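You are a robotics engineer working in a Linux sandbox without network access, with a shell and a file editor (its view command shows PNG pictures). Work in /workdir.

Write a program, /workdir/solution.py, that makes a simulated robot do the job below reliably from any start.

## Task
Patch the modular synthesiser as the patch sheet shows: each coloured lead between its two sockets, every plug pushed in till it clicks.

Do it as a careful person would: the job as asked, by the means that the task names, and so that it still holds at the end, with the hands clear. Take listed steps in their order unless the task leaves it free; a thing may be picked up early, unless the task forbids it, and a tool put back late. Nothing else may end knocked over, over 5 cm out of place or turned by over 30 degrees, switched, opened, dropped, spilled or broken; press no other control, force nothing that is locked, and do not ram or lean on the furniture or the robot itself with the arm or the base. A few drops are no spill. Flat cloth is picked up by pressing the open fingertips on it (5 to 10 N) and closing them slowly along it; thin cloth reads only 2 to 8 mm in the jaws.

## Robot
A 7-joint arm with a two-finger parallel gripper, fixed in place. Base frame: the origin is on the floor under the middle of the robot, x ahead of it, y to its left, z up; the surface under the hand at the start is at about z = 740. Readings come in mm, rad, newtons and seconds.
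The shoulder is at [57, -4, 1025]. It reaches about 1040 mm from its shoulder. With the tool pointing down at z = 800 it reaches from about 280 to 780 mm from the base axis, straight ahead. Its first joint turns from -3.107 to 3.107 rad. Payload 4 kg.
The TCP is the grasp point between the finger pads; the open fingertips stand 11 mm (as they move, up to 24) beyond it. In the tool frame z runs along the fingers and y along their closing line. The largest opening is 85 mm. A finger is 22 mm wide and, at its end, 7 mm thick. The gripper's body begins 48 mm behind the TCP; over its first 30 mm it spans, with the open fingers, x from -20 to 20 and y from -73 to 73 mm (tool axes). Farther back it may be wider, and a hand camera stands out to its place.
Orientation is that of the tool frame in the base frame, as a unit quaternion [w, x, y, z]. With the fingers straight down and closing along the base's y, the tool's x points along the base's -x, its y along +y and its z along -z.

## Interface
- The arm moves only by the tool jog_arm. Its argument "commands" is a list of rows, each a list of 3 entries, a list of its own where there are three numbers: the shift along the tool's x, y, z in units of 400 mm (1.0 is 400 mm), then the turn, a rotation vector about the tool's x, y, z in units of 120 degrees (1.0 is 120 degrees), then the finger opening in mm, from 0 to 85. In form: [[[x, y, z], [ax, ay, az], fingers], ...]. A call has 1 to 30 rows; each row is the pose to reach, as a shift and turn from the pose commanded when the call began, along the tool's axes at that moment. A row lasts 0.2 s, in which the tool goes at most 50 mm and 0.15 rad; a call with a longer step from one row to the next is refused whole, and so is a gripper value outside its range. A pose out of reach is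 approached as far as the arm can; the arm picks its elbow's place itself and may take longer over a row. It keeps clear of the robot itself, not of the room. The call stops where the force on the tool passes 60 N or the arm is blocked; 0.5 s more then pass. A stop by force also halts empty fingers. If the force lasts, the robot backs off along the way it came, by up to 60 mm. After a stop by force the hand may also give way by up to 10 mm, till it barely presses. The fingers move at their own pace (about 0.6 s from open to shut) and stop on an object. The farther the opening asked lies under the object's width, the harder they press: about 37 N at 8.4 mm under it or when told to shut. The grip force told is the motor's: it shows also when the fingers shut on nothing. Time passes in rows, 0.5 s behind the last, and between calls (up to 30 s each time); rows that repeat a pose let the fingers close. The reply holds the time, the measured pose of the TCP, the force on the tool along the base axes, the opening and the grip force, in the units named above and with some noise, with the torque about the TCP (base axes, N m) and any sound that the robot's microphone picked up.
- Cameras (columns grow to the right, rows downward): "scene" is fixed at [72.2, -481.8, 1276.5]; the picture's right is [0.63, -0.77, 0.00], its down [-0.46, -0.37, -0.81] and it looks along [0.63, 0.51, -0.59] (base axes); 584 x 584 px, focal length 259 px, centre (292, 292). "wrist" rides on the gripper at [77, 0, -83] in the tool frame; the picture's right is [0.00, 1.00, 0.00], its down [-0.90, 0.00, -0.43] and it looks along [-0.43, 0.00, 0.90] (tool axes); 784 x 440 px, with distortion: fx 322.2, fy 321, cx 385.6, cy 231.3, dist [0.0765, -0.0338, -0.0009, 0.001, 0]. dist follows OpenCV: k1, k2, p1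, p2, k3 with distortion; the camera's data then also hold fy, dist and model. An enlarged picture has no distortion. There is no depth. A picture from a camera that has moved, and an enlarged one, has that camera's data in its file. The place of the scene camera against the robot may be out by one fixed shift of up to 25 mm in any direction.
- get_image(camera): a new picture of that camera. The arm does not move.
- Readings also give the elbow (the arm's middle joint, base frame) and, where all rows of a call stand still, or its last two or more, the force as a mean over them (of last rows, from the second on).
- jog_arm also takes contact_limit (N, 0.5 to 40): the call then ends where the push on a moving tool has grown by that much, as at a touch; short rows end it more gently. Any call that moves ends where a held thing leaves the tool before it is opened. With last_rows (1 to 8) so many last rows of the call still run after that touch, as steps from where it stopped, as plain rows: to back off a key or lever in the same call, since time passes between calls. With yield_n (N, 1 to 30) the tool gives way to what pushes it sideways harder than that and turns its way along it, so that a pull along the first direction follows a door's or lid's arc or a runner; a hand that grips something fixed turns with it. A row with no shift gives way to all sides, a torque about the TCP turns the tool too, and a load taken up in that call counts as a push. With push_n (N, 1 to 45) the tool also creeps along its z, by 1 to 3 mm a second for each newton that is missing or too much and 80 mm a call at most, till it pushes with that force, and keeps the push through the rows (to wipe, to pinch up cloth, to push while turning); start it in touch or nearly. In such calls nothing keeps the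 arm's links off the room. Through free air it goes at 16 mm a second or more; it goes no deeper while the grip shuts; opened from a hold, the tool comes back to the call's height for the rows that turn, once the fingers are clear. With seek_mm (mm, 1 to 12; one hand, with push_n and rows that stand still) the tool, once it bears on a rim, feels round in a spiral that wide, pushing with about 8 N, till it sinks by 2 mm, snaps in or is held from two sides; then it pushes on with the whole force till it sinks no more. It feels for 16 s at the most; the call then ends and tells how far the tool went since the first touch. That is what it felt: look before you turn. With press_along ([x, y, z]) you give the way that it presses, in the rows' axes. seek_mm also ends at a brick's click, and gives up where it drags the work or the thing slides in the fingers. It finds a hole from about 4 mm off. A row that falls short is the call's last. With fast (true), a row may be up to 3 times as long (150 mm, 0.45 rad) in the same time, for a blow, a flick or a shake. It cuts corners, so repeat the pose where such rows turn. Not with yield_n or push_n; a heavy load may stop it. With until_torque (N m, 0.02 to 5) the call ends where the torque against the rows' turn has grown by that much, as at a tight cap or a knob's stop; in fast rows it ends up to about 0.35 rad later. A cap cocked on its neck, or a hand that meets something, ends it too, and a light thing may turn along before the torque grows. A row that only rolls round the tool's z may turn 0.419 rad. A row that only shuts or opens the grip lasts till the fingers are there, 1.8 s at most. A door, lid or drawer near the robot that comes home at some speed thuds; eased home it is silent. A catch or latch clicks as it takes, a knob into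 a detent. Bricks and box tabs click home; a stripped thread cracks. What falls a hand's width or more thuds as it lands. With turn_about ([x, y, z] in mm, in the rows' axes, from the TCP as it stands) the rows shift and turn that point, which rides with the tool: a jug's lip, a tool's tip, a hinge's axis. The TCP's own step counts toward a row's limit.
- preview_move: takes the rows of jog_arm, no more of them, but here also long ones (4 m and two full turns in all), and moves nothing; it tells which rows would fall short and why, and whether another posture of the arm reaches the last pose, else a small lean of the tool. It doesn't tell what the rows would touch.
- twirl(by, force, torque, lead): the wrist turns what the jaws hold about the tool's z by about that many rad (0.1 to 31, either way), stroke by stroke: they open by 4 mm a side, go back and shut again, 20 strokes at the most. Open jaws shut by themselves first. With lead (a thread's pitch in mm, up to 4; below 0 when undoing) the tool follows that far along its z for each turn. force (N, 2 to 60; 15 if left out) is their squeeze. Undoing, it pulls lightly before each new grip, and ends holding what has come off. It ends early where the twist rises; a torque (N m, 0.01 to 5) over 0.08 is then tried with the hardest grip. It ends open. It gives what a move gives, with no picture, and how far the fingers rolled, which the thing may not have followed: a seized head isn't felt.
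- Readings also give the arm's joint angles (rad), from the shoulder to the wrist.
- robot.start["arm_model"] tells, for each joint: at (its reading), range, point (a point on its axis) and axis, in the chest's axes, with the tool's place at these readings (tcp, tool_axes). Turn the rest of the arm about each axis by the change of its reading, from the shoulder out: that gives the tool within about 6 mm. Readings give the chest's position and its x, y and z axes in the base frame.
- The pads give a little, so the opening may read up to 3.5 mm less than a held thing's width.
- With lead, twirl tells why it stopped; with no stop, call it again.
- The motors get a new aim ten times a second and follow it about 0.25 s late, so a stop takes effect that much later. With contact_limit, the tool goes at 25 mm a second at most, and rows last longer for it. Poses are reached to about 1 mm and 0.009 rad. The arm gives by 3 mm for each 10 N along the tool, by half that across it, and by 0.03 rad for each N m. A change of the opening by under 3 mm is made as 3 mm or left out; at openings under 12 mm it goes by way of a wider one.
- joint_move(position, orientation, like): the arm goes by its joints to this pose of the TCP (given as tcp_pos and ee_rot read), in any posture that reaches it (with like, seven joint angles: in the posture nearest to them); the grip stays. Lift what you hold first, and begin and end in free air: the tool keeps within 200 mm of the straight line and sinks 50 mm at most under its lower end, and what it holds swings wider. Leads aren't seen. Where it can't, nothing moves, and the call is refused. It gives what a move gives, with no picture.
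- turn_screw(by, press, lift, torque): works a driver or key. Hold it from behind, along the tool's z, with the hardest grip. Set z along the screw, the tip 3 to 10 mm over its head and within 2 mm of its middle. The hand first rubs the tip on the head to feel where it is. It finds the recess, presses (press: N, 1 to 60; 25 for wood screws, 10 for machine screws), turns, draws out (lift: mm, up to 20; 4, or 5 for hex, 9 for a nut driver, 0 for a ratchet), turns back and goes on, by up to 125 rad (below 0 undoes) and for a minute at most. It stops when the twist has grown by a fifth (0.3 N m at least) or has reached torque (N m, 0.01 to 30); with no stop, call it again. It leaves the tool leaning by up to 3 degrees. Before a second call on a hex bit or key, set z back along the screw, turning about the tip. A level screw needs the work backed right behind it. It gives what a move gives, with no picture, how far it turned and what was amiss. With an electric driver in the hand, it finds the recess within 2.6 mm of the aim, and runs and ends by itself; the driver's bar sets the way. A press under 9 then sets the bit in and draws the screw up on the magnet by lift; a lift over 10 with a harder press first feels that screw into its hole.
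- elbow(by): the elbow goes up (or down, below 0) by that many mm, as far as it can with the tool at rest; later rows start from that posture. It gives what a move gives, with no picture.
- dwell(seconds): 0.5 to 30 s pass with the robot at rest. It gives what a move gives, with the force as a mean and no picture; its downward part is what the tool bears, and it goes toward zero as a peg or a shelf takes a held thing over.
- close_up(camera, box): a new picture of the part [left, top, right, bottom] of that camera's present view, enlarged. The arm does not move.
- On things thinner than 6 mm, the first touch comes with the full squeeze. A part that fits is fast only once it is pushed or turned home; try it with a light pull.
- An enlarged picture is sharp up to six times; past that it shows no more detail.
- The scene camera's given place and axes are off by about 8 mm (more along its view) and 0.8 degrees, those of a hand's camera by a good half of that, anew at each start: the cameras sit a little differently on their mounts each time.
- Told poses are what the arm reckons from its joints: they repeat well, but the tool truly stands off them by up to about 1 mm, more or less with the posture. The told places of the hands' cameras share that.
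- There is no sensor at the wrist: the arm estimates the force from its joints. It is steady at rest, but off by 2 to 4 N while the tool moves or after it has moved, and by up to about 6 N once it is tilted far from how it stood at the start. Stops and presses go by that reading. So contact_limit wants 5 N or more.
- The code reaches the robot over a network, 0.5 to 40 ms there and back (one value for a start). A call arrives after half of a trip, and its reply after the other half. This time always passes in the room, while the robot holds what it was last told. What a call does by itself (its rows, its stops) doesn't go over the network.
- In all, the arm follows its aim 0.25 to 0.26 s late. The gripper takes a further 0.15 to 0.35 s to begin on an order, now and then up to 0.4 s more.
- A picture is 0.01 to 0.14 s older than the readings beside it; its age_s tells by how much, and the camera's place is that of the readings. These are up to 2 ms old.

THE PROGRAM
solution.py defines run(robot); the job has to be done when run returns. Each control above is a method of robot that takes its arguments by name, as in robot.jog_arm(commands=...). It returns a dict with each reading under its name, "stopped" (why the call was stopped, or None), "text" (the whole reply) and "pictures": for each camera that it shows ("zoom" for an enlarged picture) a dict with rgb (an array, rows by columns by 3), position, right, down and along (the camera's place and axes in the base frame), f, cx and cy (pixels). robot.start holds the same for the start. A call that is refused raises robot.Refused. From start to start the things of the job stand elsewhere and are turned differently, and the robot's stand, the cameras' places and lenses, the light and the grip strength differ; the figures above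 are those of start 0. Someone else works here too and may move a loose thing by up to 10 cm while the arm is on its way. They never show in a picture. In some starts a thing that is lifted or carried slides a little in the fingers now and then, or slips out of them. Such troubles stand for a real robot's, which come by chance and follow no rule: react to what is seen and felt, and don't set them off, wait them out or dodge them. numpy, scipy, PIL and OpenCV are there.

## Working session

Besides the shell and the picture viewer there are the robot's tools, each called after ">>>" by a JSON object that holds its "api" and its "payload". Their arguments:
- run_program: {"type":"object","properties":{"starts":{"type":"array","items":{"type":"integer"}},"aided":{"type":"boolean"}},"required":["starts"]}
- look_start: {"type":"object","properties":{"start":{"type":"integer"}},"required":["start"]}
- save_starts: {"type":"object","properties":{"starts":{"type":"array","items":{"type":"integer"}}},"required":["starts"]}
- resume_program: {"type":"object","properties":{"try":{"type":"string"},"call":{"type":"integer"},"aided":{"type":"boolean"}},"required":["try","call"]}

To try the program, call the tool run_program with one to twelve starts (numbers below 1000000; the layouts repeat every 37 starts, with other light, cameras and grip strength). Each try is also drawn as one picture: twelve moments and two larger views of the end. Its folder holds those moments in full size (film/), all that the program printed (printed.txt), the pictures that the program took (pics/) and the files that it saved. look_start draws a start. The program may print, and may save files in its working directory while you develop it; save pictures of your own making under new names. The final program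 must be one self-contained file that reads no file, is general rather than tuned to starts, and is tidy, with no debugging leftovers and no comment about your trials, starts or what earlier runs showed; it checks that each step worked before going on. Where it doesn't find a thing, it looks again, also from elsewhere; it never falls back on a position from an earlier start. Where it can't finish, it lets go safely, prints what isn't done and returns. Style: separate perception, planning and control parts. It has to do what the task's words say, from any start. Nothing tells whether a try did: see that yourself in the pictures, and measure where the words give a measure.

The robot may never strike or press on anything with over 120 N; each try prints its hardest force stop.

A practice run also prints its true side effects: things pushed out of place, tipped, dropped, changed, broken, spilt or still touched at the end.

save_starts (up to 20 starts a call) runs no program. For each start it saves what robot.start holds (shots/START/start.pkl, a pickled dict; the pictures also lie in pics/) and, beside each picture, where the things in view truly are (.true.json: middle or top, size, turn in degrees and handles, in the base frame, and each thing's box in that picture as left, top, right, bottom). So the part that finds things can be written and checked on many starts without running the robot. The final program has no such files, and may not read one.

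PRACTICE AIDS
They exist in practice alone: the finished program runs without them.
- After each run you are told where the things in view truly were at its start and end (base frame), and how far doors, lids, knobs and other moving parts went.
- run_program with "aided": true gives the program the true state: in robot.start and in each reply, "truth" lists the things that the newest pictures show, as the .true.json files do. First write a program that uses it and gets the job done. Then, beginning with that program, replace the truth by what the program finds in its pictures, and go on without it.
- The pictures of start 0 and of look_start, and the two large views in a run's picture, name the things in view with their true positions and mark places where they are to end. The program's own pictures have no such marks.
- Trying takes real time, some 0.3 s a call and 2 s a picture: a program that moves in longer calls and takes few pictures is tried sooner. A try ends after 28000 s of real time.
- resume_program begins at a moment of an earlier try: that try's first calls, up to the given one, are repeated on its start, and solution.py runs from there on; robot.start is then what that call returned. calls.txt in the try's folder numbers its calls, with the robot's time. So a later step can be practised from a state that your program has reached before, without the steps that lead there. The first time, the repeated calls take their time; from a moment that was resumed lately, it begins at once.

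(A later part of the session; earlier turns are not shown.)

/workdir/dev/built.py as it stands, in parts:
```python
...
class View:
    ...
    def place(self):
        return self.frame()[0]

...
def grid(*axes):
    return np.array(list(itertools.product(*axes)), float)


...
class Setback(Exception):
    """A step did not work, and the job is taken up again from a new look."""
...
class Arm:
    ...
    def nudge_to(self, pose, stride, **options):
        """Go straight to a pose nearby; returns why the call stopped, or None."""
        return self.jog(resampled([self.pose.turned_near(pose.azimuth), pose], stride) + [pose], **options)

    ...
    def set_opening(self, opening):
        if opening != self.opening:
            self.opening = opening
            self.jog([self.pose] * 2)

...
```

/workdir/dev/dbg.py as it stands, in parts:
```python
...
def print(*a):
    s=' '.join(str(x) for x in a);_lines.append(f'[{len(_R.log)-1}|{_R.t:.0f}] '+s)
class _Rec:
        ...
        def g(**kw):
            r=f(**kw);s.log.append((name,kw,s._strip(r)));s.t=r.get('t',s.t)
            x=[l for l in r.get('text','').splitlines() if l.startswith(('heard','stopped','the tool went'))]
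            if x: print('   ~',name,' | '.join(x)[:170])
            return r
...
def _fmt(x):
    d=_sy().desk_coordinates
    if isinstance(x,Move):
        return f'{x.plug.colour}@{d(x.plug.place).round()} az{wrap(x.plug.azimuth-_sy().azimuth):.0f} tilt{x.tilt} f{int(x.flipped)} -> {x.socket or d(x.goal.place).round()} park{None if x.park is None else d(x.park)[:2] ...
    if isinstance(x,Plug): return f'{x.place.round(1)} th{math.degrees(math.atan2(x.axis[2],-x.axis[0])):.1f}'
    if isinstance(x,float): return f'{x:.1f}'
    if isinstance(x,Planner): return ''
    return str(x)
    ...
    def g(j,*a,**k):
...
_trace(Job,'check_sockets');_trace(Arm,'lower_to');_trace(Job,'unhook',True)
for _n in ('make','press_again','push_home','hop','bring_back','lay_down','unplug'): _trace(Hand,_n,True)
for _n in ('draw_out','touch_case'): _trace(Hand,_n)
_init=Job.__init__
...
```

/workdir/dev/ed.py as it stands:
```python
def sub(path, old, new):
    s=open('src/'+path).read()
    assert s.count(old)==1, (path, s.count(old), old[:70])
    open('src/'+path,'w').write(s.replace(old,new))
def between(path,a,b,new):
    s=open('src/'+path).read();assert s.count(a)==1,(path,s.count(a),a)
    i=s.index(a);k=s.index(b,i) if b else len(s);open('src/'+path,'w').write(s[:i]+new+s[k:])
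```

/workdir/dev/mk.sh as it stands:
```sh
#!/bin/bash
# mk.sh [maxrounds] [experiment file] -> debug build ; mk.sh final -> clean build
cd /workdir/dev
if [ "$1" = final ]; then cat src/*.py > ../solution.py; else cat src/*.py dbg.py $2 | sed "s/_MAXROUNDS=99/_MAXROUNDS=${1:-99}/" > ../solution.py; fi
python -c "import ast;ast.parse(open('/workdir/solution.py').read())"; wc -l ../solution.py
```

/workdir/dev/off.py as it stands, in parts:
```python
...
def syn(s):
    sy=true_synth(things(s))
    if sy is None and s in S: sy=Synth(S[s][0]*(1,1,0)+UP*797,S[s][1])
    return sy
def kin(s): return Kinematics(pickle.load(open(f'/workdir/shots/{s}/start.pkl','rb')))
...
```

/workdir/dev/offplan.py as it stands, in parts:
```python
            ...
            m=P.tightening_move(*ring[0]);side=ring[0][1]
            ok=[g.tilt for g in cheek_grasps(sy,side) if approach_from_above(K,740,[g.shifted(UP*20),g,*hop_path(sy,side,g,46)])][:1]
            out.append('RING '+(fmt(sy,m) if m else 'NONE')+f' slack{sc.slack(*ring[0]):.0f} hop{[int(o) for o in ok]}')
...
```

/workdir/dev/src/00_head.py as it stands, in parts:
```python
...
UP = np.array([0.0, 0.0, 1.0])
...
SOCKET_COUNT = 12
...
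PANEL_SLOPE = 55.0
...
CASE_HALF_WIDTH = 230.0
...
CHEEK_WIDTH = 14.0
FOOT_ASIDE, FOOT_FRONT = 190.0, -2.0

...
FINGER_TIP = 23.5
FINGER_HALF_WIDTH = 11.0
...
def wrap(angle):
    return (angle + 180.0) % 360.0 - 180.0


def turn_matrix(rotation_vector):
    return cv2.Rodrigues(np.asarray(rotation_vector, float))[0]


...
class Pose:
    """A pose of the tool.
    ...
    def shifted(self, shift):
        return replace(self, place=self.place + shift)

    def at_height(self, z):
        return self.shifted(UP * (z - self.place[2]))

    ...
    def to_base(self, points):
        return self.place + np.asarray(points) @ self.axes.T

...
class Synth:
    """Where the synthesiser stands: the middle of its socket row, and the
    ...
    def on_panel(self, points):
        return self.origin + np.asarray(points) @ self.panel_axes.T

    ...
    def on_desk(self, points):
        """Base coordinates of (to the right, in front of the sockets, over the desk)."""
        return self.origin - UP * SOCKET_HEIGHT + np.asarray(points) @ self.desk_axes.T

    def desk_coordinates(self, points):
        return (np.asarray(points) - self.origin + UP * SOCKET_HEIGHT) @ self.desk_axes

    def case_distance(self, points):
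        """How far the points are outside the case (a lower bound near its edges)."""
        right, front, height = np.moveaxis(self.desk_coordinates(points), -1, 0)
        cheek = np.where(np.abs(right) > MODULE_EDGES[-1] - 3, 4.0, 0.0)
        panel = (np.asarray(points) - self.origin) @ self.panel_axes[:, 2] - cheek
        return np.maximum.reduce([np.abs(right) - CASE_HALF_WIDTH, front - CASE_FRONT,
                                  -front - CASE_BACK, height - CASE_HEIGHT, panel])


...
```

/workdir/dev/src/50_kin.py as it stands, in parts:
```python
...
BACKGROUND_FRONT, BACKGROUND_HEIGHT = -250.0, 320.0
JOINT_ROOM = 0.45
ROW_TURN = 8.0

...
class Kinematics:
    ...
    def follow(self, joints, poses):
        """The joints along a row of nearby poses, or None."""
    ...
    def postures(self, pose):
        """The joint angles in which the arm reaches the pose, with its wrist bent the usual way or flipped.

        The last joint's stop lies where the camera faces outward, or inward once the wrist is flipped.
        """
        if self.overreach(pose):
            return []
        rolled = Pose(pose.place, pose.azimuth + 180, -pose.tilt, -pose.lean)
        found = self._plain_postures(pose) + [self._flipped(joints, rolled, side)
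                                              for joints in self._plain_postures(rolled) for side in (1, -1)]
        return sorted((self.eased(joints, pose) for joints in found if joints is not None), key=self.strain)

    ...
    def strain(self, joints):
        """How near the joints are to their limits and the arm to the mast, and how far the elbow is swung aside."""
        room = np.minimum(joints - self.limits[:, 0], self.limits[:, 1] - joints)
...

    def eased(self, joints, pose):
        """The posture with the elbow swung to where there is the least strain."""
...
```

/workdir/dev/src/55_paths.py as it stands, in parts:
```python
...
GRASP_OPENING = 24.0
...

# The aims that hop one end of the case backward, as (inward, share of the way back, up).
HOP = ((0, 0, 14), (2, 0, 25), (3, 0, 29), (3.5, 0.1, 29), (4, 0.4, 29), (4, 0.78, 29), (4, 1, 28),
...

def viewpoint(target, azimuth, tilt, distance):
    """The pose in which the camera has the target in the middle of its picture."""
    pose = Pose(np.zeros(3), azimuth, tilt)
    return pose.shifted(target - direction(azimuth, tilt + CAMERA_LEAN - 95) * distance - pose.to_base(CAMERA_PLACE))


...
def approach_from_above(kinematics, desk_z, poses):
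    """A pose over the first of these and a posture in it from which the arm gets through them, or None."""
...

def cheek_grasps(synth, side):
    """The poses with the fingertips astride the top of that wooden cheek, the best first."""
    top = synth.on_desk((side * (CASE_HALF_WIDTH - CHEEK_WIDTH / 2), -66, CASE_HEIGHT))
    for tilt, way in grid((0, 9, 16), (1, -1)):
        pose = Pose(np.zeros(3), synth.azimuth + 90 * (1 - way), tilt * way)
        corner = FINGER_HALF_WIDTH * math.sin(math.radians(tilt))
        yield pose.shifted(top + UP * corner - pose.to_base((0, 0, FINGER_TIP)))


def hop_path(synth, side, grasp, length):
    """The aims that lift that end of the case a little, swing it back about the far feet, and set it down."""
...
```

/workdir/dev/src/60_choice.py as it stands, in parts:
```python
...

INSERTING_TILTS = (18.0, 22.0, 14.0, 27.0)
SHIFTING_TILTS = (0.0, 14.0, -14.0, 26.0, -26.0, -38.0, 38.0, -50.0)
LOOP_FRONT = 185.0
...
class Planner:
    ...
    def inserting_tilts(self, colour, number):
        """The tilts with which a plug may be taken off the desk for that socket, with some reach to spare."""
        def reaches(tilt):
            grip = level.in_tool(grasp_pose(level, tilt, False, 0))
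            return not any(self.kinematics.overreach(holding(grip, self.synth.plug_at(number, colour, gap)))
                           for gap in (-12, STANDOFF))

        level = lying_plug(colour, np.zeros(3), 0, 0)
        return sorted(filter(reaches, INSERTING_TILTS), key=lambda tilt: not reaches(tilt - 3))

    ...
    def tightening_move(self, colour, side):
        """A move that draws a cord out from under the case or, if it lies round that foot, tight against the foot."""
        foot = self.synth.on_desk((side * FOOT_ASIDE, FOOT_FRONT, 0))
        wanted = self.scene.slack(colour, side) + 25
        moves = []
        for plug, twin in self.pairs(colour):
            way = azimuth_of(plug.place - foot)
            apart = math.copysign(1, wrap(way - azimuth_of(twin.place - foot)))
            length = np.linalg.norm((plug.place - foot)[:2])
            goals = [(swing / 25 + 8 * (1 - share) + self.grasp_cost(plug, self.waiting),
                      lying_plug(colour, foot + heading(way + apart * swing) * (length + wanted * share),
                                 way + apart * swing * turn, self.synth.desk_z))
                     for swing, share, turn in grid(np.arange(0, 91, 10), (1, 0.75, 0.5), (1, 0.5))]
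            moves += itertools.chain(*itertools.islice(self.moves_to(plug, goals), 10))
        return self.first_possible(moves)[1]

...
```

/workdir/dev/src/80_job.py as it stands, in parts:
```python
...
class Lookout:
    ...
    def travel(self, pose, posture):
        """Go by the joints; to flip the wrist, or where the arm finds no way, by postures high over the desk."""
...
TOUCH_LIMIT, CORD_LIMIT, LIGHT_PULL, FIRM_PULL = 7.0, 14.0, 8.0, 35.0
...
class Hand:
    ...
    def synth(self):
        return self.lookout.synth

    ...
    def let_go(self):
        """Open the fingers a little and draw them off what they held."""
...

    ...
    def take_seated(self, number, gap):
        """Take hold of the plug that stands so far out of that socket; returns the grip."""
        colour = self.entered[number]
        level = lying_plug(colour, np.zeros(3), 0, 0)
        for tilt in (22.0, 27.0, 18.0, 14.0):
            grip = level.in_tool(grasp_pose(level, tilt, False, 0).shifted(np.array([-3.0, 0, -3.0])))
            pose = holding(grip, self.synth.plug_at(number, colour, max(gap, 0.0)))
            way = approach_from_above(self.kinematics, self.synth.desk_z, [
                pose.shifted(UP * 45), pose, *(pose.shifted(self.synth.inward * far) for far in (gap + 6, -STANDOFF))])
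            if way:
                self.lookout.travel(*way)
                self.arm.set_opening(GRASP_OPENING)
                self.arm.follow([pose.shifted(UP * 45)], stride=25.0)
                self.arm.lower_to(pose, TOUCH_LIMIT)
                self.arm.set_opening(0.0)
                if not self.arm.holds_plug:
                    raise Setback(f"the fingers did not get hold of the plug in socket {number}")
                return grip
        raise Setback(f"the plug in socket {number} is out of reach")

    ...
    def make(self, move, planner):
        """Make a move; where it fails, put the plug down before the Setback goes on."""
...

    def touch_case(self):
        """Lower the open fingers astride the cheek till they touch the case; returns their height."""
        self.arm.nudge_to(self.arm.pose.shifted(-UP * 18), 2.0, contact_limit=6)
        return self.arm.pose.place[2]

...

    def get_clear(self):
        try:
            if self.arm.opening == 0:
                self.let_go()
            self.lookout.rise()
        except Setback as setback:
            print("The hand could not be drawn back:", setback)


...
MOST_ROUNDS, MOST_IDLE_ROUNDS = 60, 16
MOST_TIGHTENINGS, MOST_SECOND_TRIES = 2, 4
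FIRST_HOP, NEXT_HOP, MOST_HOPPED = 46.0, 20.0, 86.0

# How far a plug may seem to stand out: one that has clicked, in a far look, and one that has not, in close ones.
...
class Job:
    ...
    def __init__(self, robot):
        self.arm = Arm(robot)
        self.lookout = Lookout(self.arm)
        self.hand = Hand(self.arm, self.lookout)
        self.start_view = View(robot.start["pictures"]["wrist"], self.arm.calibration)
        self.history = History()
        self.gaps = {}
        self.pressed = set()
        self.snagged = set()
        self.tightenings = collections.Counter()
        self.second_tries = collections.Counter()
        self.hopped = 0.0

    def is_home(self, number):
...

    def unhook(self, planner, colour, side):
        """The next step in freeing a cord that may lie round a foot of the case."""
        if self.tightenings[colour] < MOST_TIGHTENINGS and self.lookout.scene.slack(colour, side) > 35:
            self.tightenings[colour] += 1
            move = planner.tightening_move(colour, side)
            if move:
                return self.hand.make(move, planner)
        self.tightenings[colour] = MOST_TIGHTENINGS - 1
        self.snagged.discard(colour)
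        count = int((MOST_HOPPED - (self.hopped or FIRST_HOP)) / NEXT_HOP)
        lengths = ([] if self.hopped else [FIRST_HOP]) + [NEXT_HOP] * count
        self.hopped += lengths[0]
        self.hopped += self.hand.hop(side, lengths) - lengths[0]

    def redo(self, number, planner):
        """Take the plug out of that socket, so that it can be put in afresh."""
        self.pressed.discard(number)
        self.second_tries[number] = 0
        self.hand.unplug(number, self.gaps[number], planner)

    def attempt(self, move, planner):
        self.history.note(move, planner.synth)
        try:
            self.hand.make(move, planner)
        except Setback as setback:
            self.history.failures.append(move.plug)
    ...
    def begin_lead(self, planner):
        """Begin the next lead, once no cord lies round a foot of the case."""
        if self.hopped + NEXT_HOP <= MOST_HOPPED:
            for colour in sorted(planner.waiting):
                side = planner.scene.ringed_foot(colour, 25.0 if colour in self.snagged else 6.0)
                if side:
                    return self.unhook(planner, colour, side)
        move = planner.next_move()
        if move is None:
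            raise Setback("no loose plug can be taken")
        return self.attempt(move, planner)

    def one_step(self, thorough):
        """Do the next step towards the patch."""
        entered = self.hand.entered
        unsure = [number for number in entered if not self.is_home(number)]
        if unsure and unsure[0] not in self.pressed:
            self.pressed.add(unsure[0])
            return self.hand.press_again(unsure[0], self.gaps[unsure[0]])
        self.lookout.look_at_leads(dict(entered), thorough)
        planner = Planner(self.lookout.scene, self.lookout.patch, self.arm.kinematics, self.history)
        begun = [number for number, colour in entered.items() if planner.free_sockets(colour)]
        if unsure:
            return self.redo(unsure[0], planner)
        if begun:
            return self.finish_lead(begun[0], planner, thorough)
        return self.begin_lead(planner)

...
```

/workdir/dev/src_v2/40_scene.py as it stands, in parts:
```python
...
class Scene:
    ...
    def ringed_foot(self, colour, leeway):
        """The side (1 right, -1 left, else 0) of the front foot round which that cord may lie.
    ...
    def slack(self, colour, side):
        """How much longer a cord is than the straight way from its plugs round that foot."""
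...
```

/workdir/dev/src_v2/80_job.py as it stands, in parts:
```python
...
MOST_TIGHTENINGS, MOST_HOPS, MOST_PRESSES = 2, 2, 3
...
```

View /workdir/dev/o.png

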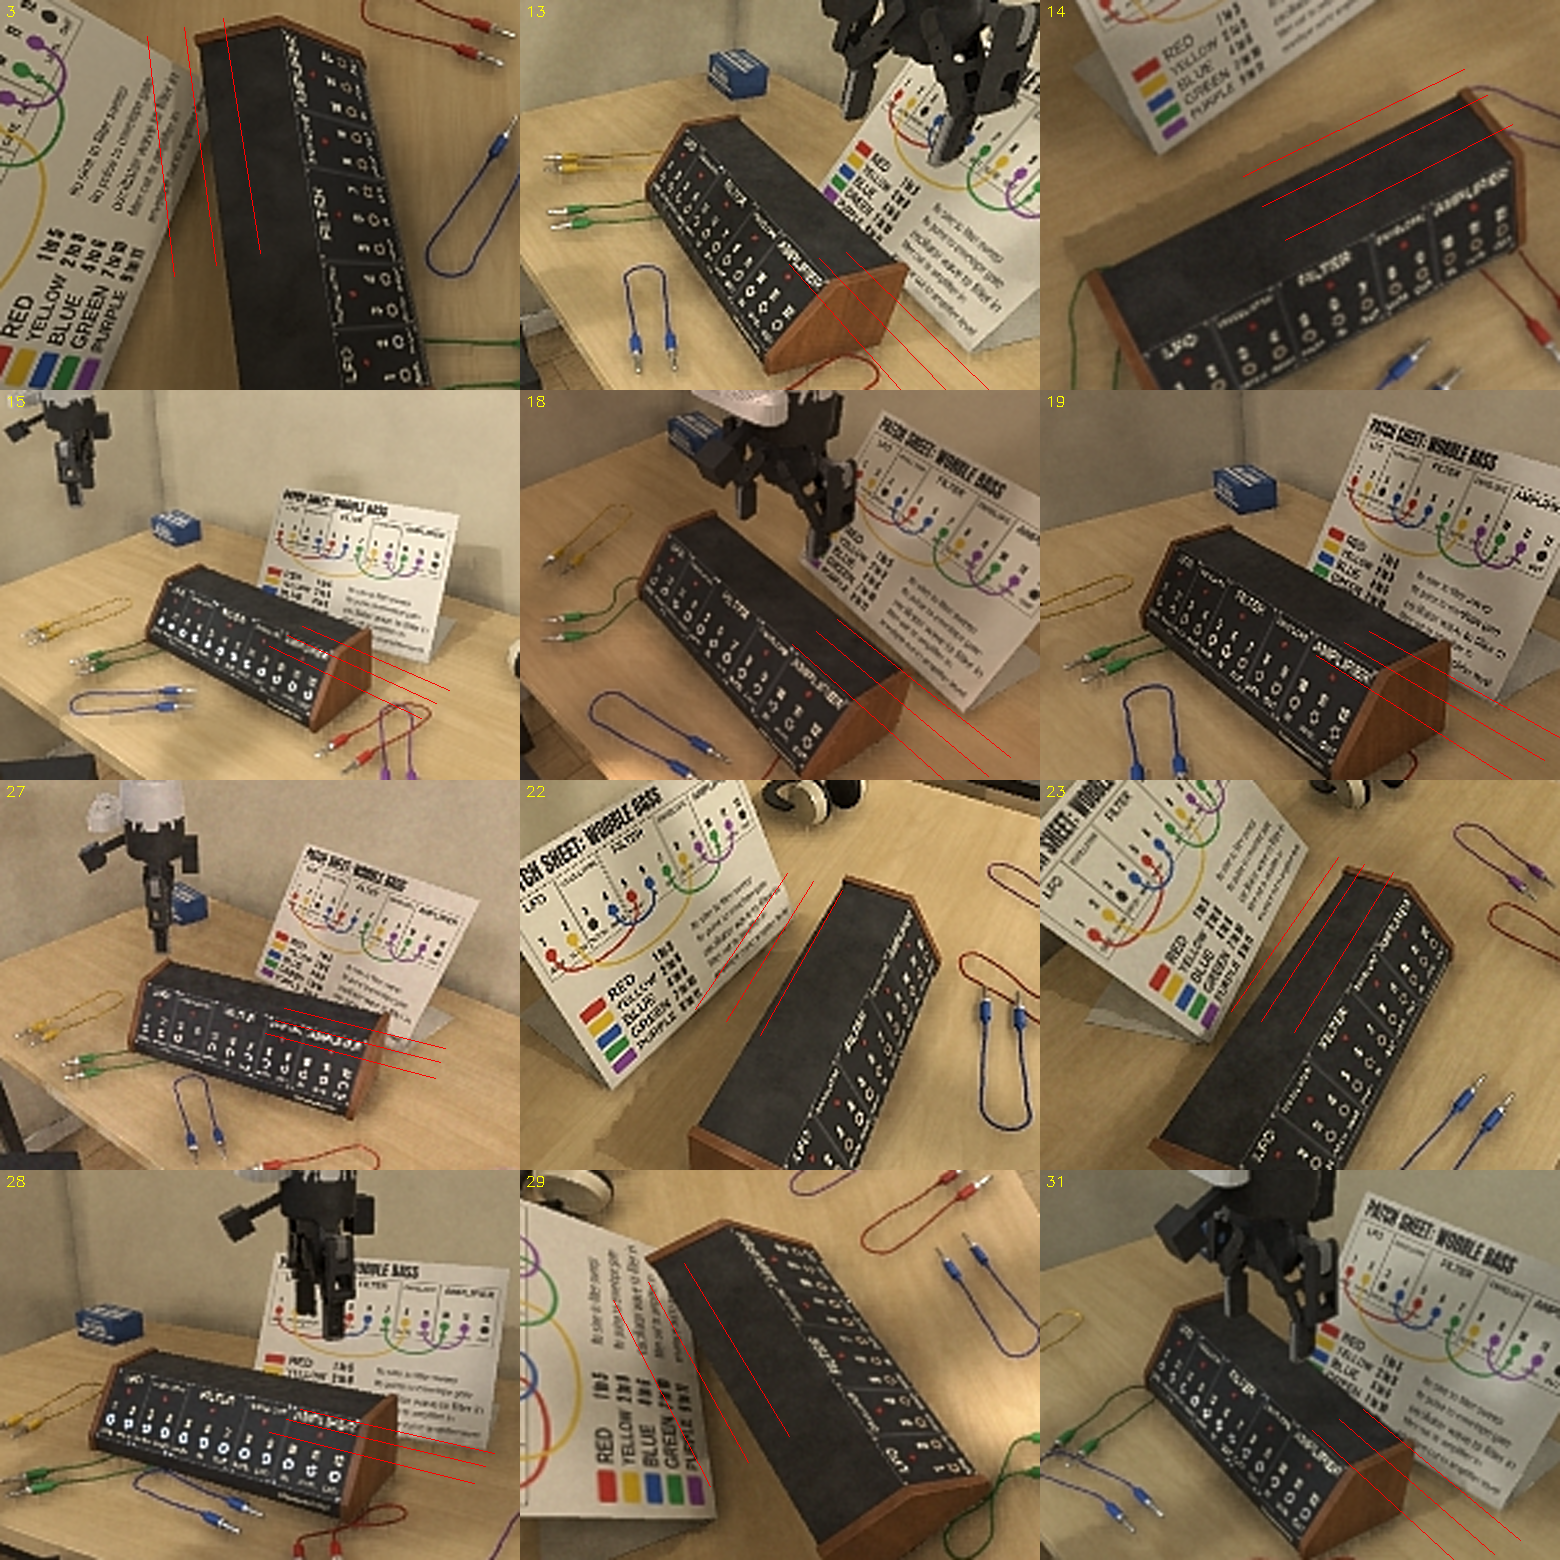

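```bash
cd /workdir/dev; cp -r src src_v3; python - <<'E'
from ed import *
sub('00_head.py','FOOT_ASIDE, FOOT_FRONT = 190.0, -2.0','FOOT_ASIDE, FOOT_FRONT, FOOT_BACK = 190.0, -2.0, -122.0')
sub('00_head.py','''    def case_distance(self, points):''','''    def front_foot(self, side):
        return self.on_desk((side * FOOT_ASIDE, FOOT_FRONT, 0))

    def swung(self, side, length):
        """The case with that end (1 right, -1 left) so much farther back, turned about the far back foot."""
        pivot, angle = self.on_desk((-side * FOOT_ASIDE, FOOT_BACK, 0)), side * length / (2 * FOOT_ASIDE)
        return Synth(pivot + turn_matrix(UP * angle) @ (self.origin - pivot), self.azimuth + math.degrees(angle))

    def carried(self, pose, other):
        """Where a hand that holds the case goes when the case is moved to the other stand."""
        return replace(pose, place=other.on_desk(self.desk_coordinates(pose.place)),
                       azimuth=pose.azimuth + wrap(other.azimuth - self.azimuth))

    def case_distance(self, points):''')
between('55_paths.py','# The aims that hop one end','\n\ndef viewpoint','''# To get a front foot over a cord, that end of the case is lifted so high and swung so far back.
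HOP_HEIGHT, HOP_LENGTH = 19.0, 55.0
''')
between('55_paths.py','def cheek_grasps',None,'''def cheek_grasps(synth, side, station):
    """The poses with the fingertips astride that wooden cheek, so far up its slope, the best first.

    The more the fingers tilt, the nearer the wrist stays to the shoulder, and the more the arm can lift.
    """
    spot = synth.on_panel((side * (CASE_HALF_WIDTH - CHEEK_WIDTH / 2), station, 0))
    for tilt, way in grid((PANEL_SLOPE, 42, 30, 18, 5), (1, -1)):
        pose = Pose(np.zeros(3), synth.azimuth + 90 * (1 - way), tilt * way)
        corner = FINGER_HALF_WIDTH * math.sin(math.radians(PANEL_SLOPE - tilt))
        yield pose.shifted(spot - synth.inward * corner - pose.to_base((0, 0, FINGER_TIP)))


def cheek_approach(kinematics, synth, side, station, goal):
    """A grasp of that cheek with which the arm can take the case to the goal, and the way to it; or None."""
    for grasp in cheek_grasps(synth, side, station):
        end = synth.carried(grasp, goal)
        way = approach_from_above(kinematics, synth.desk_z, [
            grasp.shifted(-synth.inward * 30), grasp, grasp.shifted(UP * HOP_HEIGHT), end.shifted(UP * HOP_HEIGHT), end])
        if way:
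            return grasp, way
    return None
''')
sub('40_scene.py','''        foot = self.synth.on_desk((side * FOOT_ASIDE, FOOT_FRONT, 0))
''','''        foot = self.synth.front_foot(side)
''')
sub('60_choice.py','''        foot = self.synth.on_desk((side * FOOT_ASIDE, FOOT_FRONT, 0))
''','''        foot = self.synth.front_foot(side)
''')
between('80_job.py','    def touch_case(self):','    def get_clear','''    # ---- the case

    def take_case(self, side, goal):
        """Take hold of the sloping edge of that cheek: low down or, where a plug is in the way, higher up."""
        arm, inward = self.arm, self.synth.inward
        crowded = (SOCKET_COUNT if side > 0 else 1) in self.entered
        approach = cheek_approach(self.kinematics, self.synth, side, 40.0 if crowded else -15.0, goal)
        if approach is None:
            raise Setback("the end of the case is out of reach")
        grasp, way = approach
        self.lookout.travel(*way)
        arm.set_opening(GRASP_OPENING)
        arm.follow([grasp.shifted(-inward * 30), grasp.shifted(-inward * 10)], stride=25.0)
        arm.nudge_to(grasp.shifted(inward * 8), 2.0, contact_limit=6)
        arm.set_opening(0.0)
        if abs(arm.width - CHEEK_WIDTH) > 3:
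            raise Setback("the fingers did not get hold of the case")

    def hop(self, side):
        """Lift that end of the case, set it down farther back, and slide it forward again.

        Its front foot steps over a cord that lay round it, and then pushes that cord before it.
        """
        arm, back = self.arm, self.synth.swung(side, HOP_LENGTH)
        self.take_case(side, back)
        start = arm.pose
        arm.nudge_to(start.shifted(UP * HOP_HEIGHT), 5.0)
        lifted = arm.holds_something and arm.pose.place[2] > start.place[2] + 6
        if lifted:
            arm.nudge_to(self.synth.carried(arm.pose, back), 10.0, contact_limit=CORD_LIMIT)
        arm.nudge_to(arm.pose.shifted(-UP * HOP_HEIGHT), 5.0)
        if not lifted or not arm.holds_something:
            raise Setback("the end of the case did not stay lifted")
        arm.nudge_to(start.at_height(arm.pose.place[2]), 6.0)
        self.let_go()

    def slide_case(self, side, stand):
        """Slide that end of the case back to where it stood."""
        self.take_case(side, stand)
        self.arm.nudge_to(self.synth.carried(self.arm.pose, stand), 6.0)
        self.let_go()

''')
sub('80_job.py','''MOST_TIGHTENINGS, MOST_SECOND_TRIES = 2, 4
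FIRST_HOP, NEXT_HOP, MOST_HOPPED = 46.0, 20.0, 86.0
''','''MOST_TIGHTENINGS, MOST_HOPS, MOST_SECOND_TRIES = 2, 4, 4
''')
sub('80_job.py','''        self.hopped = 0.0
''','''        self.hops = collections.Counter()
        self.last_hop = None
''')
between('80_job.py','    def unhook(self','    def redo','''    def unhook(self, planner, colour, side):
        """The next step in freeing a cord that may lie round a foot of the case: draw it tight, then hop over it."""
        if self.tightenings[colour] < MOST_TIGHTENINGS and planner.scene.slack(colour, side) > 35:
            self.tightenings[colour] += 1
            move = planner.tightening_move(colour, side)
            if move:
                try:
                    return self.hand.make(move, planner)
                except Contact:
                    self.tightenings[colour] = MOST_TIGHTENINGS
                    return self.hand.get_clear()
        self.tightenings[colour] = 0
        self.hops[colour] += 1
        self.last_hop = side, planner.synth
        self.snagged.add(colour)
        self.hand.hop(side)
        self.snagged.discard(colour)

    def left_askew(self):
        """The end of the case that the last hop has left out of place, and the stand it had; or None."""
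        (side, stand), self.last_hop = self.last_hop or (0, self.lookout.synth), None
        shift = np.linalg.norm(self.lookout.synth.front_foot(side) - stand.front_foot(side))
        return (side, stand) if shift > 18 else None

''')
sub('80_job.py','''        if self.hopped + NEXT_HOP <= MOST_HOPPED:
            for colour in sorted(planner.waiting):
                side = planner.scene.ringed_foot(colour, 25.0 if colour in self.snagged else 6.0)
                if side:
                    return self.unhook(planner, colour, side)
''','''        for colour in sorted(planner.waiting):
            snagged = colour in self.snagged
            if self.hops[colour] < (MOST_HOPS if snagged else 1):
                side = planner.scene.ringed_foot(colour, 25.0 if snagged else 6.0)
                if side:
                    return self.unhook(planner, colour, side)
''')
sub('80_job.py','''        entered = self.hand.entered
        unsure =''','''        askew = self.left_askew()
        if askew:
            return self.hand.slide_case(*askew)
        entered = self.hand.entered
        unsure =''')
sub('50_kin.py','''        return sorted((self.eased(joints, pose) for joints in found if joints is not None), key=self.strain)''','''        eased = [self.eased(joints, pose) for joints in found if joints is not None]
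        return sorted((joints for joints in eased if self.strain(joints) < MOST_STRAIN), key=self.strain)''')
sub('50_kin.py','JOINT_ROOM = 0.45\n','JOINT_ROOM, MOST_STRAIN = 0.45, 0.17\n')
sub('60_choice.py','''INSERTING_TILTS = (18.0, 22.0, 14.0, 27.0)
''','''INSERTING_TILTS, STRETCHING_TILTS = (18.0, 22.0, 14.0, 27.0), (32.0, 37.0)
''')
sub('60_choice.py','''        return sorted(filter(reaches, INSERTING_TILTS), key=lambda tilt: not reaches(tilt - 3))''','''        tilts = list(filter(reaches, INSERTING_TILTS)) or filter(reaches, STRETCHING_TILTS)
        return sorted(tilts, key=lambda tilt: not reaches(tilt - 3))''')
sub('80_job.py','for tilt in (22.0, 27.0, 18.0, 14.0):','for tilt in (22.0, 27.0, 18.0, 14.0, *STRETCHING_TILTS):')
s=open('dbg.py').read().replace("'hop','bring_back'","'hop','slide_case','bring_back'").replace("for _n in ('draw_out','touch_case')","for _n in ('draw_out',)").replace("    if isinstance(x,Planner): return ''","    if isinstance(x,(Planner,Synth)): return ''");open('dbg.py','w').write(s)
s=open('offplan.py').read().replace("ok=[g.tilt for g in cheek_grasps(sy,side) if approach_from_above(K,740,[g.shifted(UP*20),g,*hop_path(sy,side,g,46)])][:1]","ok=[cheek_approach(K,sy,side,-15,sy.swung(side,HOP_LENGTH))[0].tilt]");open('offplan.py','w').write(s)
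E
python - <<'E'
from off import *
for s in range(37):
    sy=syn(s)
    if sy is None: continue
    K=kin(s);out=[]
    for side in (-1,1):
        for st in (-15,40):
            a=cheek_approach(K,sy,side,st,sy.swung(side,HOP_LENGTH));out.append(None if a is None else int(a[0].tilt))
    print(s,out,end=' | ')
E
```

```text
0 [55, 55, 55, 55] | 1 [42, 42, 42, 55] | 2 [42, 42, 55, 55] | 3 [55, 55, 55, 55] | 4 [30, 42, 55, 55] | 5 [55, 55, 30, 42] | 6 [55, 42, 30, 42] | 7 [55, 30, 55, 55] | 8 [42, 55, 42, 42] | 9 [-55, -55, 55, 55] | 10 [55, 55, 55, 55] | 11 [42, 42, 30, 42] | 12 [55, 55, 55, 55] | 13 [42, 55, 30, 42] | 14 [42, 42, 30, 42] | 15 [55, 55, 42, 55] | 16 [55, 55, 30, 42] | 17 [55, 55, 55, 55] | 18 [30, 42, 30, 42] | 19 [55, 55, 55, 55] | 20 [55, 55, 18, 18] | 21 [42, 55, 55, 55] | 22 [42, 55, 55, 55] | 23 [55, 55, 55, 55] | 24 [55, 55, 18, 30] | 25 [42, 42, 30, 42] | 26 [55, 55, 55, 55] | 27 [30, 42, 55, 55] | 28 [55, 55, 42, 55] | 29 [30, 42, 55, 55] | 30 [55, 55, 30, 30] | 31 [55, 55, 30, 42] | 32 [42, 42, 18, 30] | 33 [55, 55, 18, 30] | 35 [55, 55, 18, 30] | 
```

```bash
cd /workdir/dev; ./mk.sh; timeout 560 python offplan.py 3 15 19 27 29 2>&1 | tail
```

```text
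2569 ../solution.py
3 RING g(-198,139,165)t0>(-205,259)/12 slack96 hop[55] b(54,163,-135)t22>4R/135F- g(-198,139,165)t22>7Rd/-165F- r(202,159,142)t22>5L/-142F- p(410,152,139)t0>(320,215)/0 y(-414,38,146)t22>8R/-146F+ [15s]
15 RING g(-220,133,162)t0>(-246,249)/5 slack93 hop[55] b(-50,98,-49)t18>4R/49F- g(-220,133,162)t18>7Rd/-162F- p(407,8,-143)t18>9R/143F- r(324,15,172)t18>5L/188F+ y(-454,131,176)t18>2L/-176F- [14s]
19 RING g(-151,95,-175)t0>(93,90)/67 slack168 hop[55] b(86,131,-113)t18>4R/113F+ g(-197,99,-175)t0>(-257,98)/0 r(286,78,-166)t18>5Ld/166F- p(412,37,155)t14>9R/-155 y(-396,160,-173)t18>2L/173 [16s]
27 RING g(-255,109,138)t14>(-238,267)/32 slack120 hop[30] b(39,160,-142)t18>4Rd/142F- g(-255,109,138)t18>7Rd/-138F- y(-446,34,166)t18>8L/-166F- r(143,181,132)t18>5L/-132F- p(407,179,155)t14>9R/-155 [15s]
29 RING g(-254,78,143)t0>(-473,-44)/-61 slack159 hop[30] b(79,157,-94)t18>4R/94F- g(-217,106,143)t18>7Rd/-143F+ r(193,254,-174)t18>5L/174F- p(401,224,-177)t18>9R/177F- y(-446,38,-176)t18>2L/176 [15s]
```

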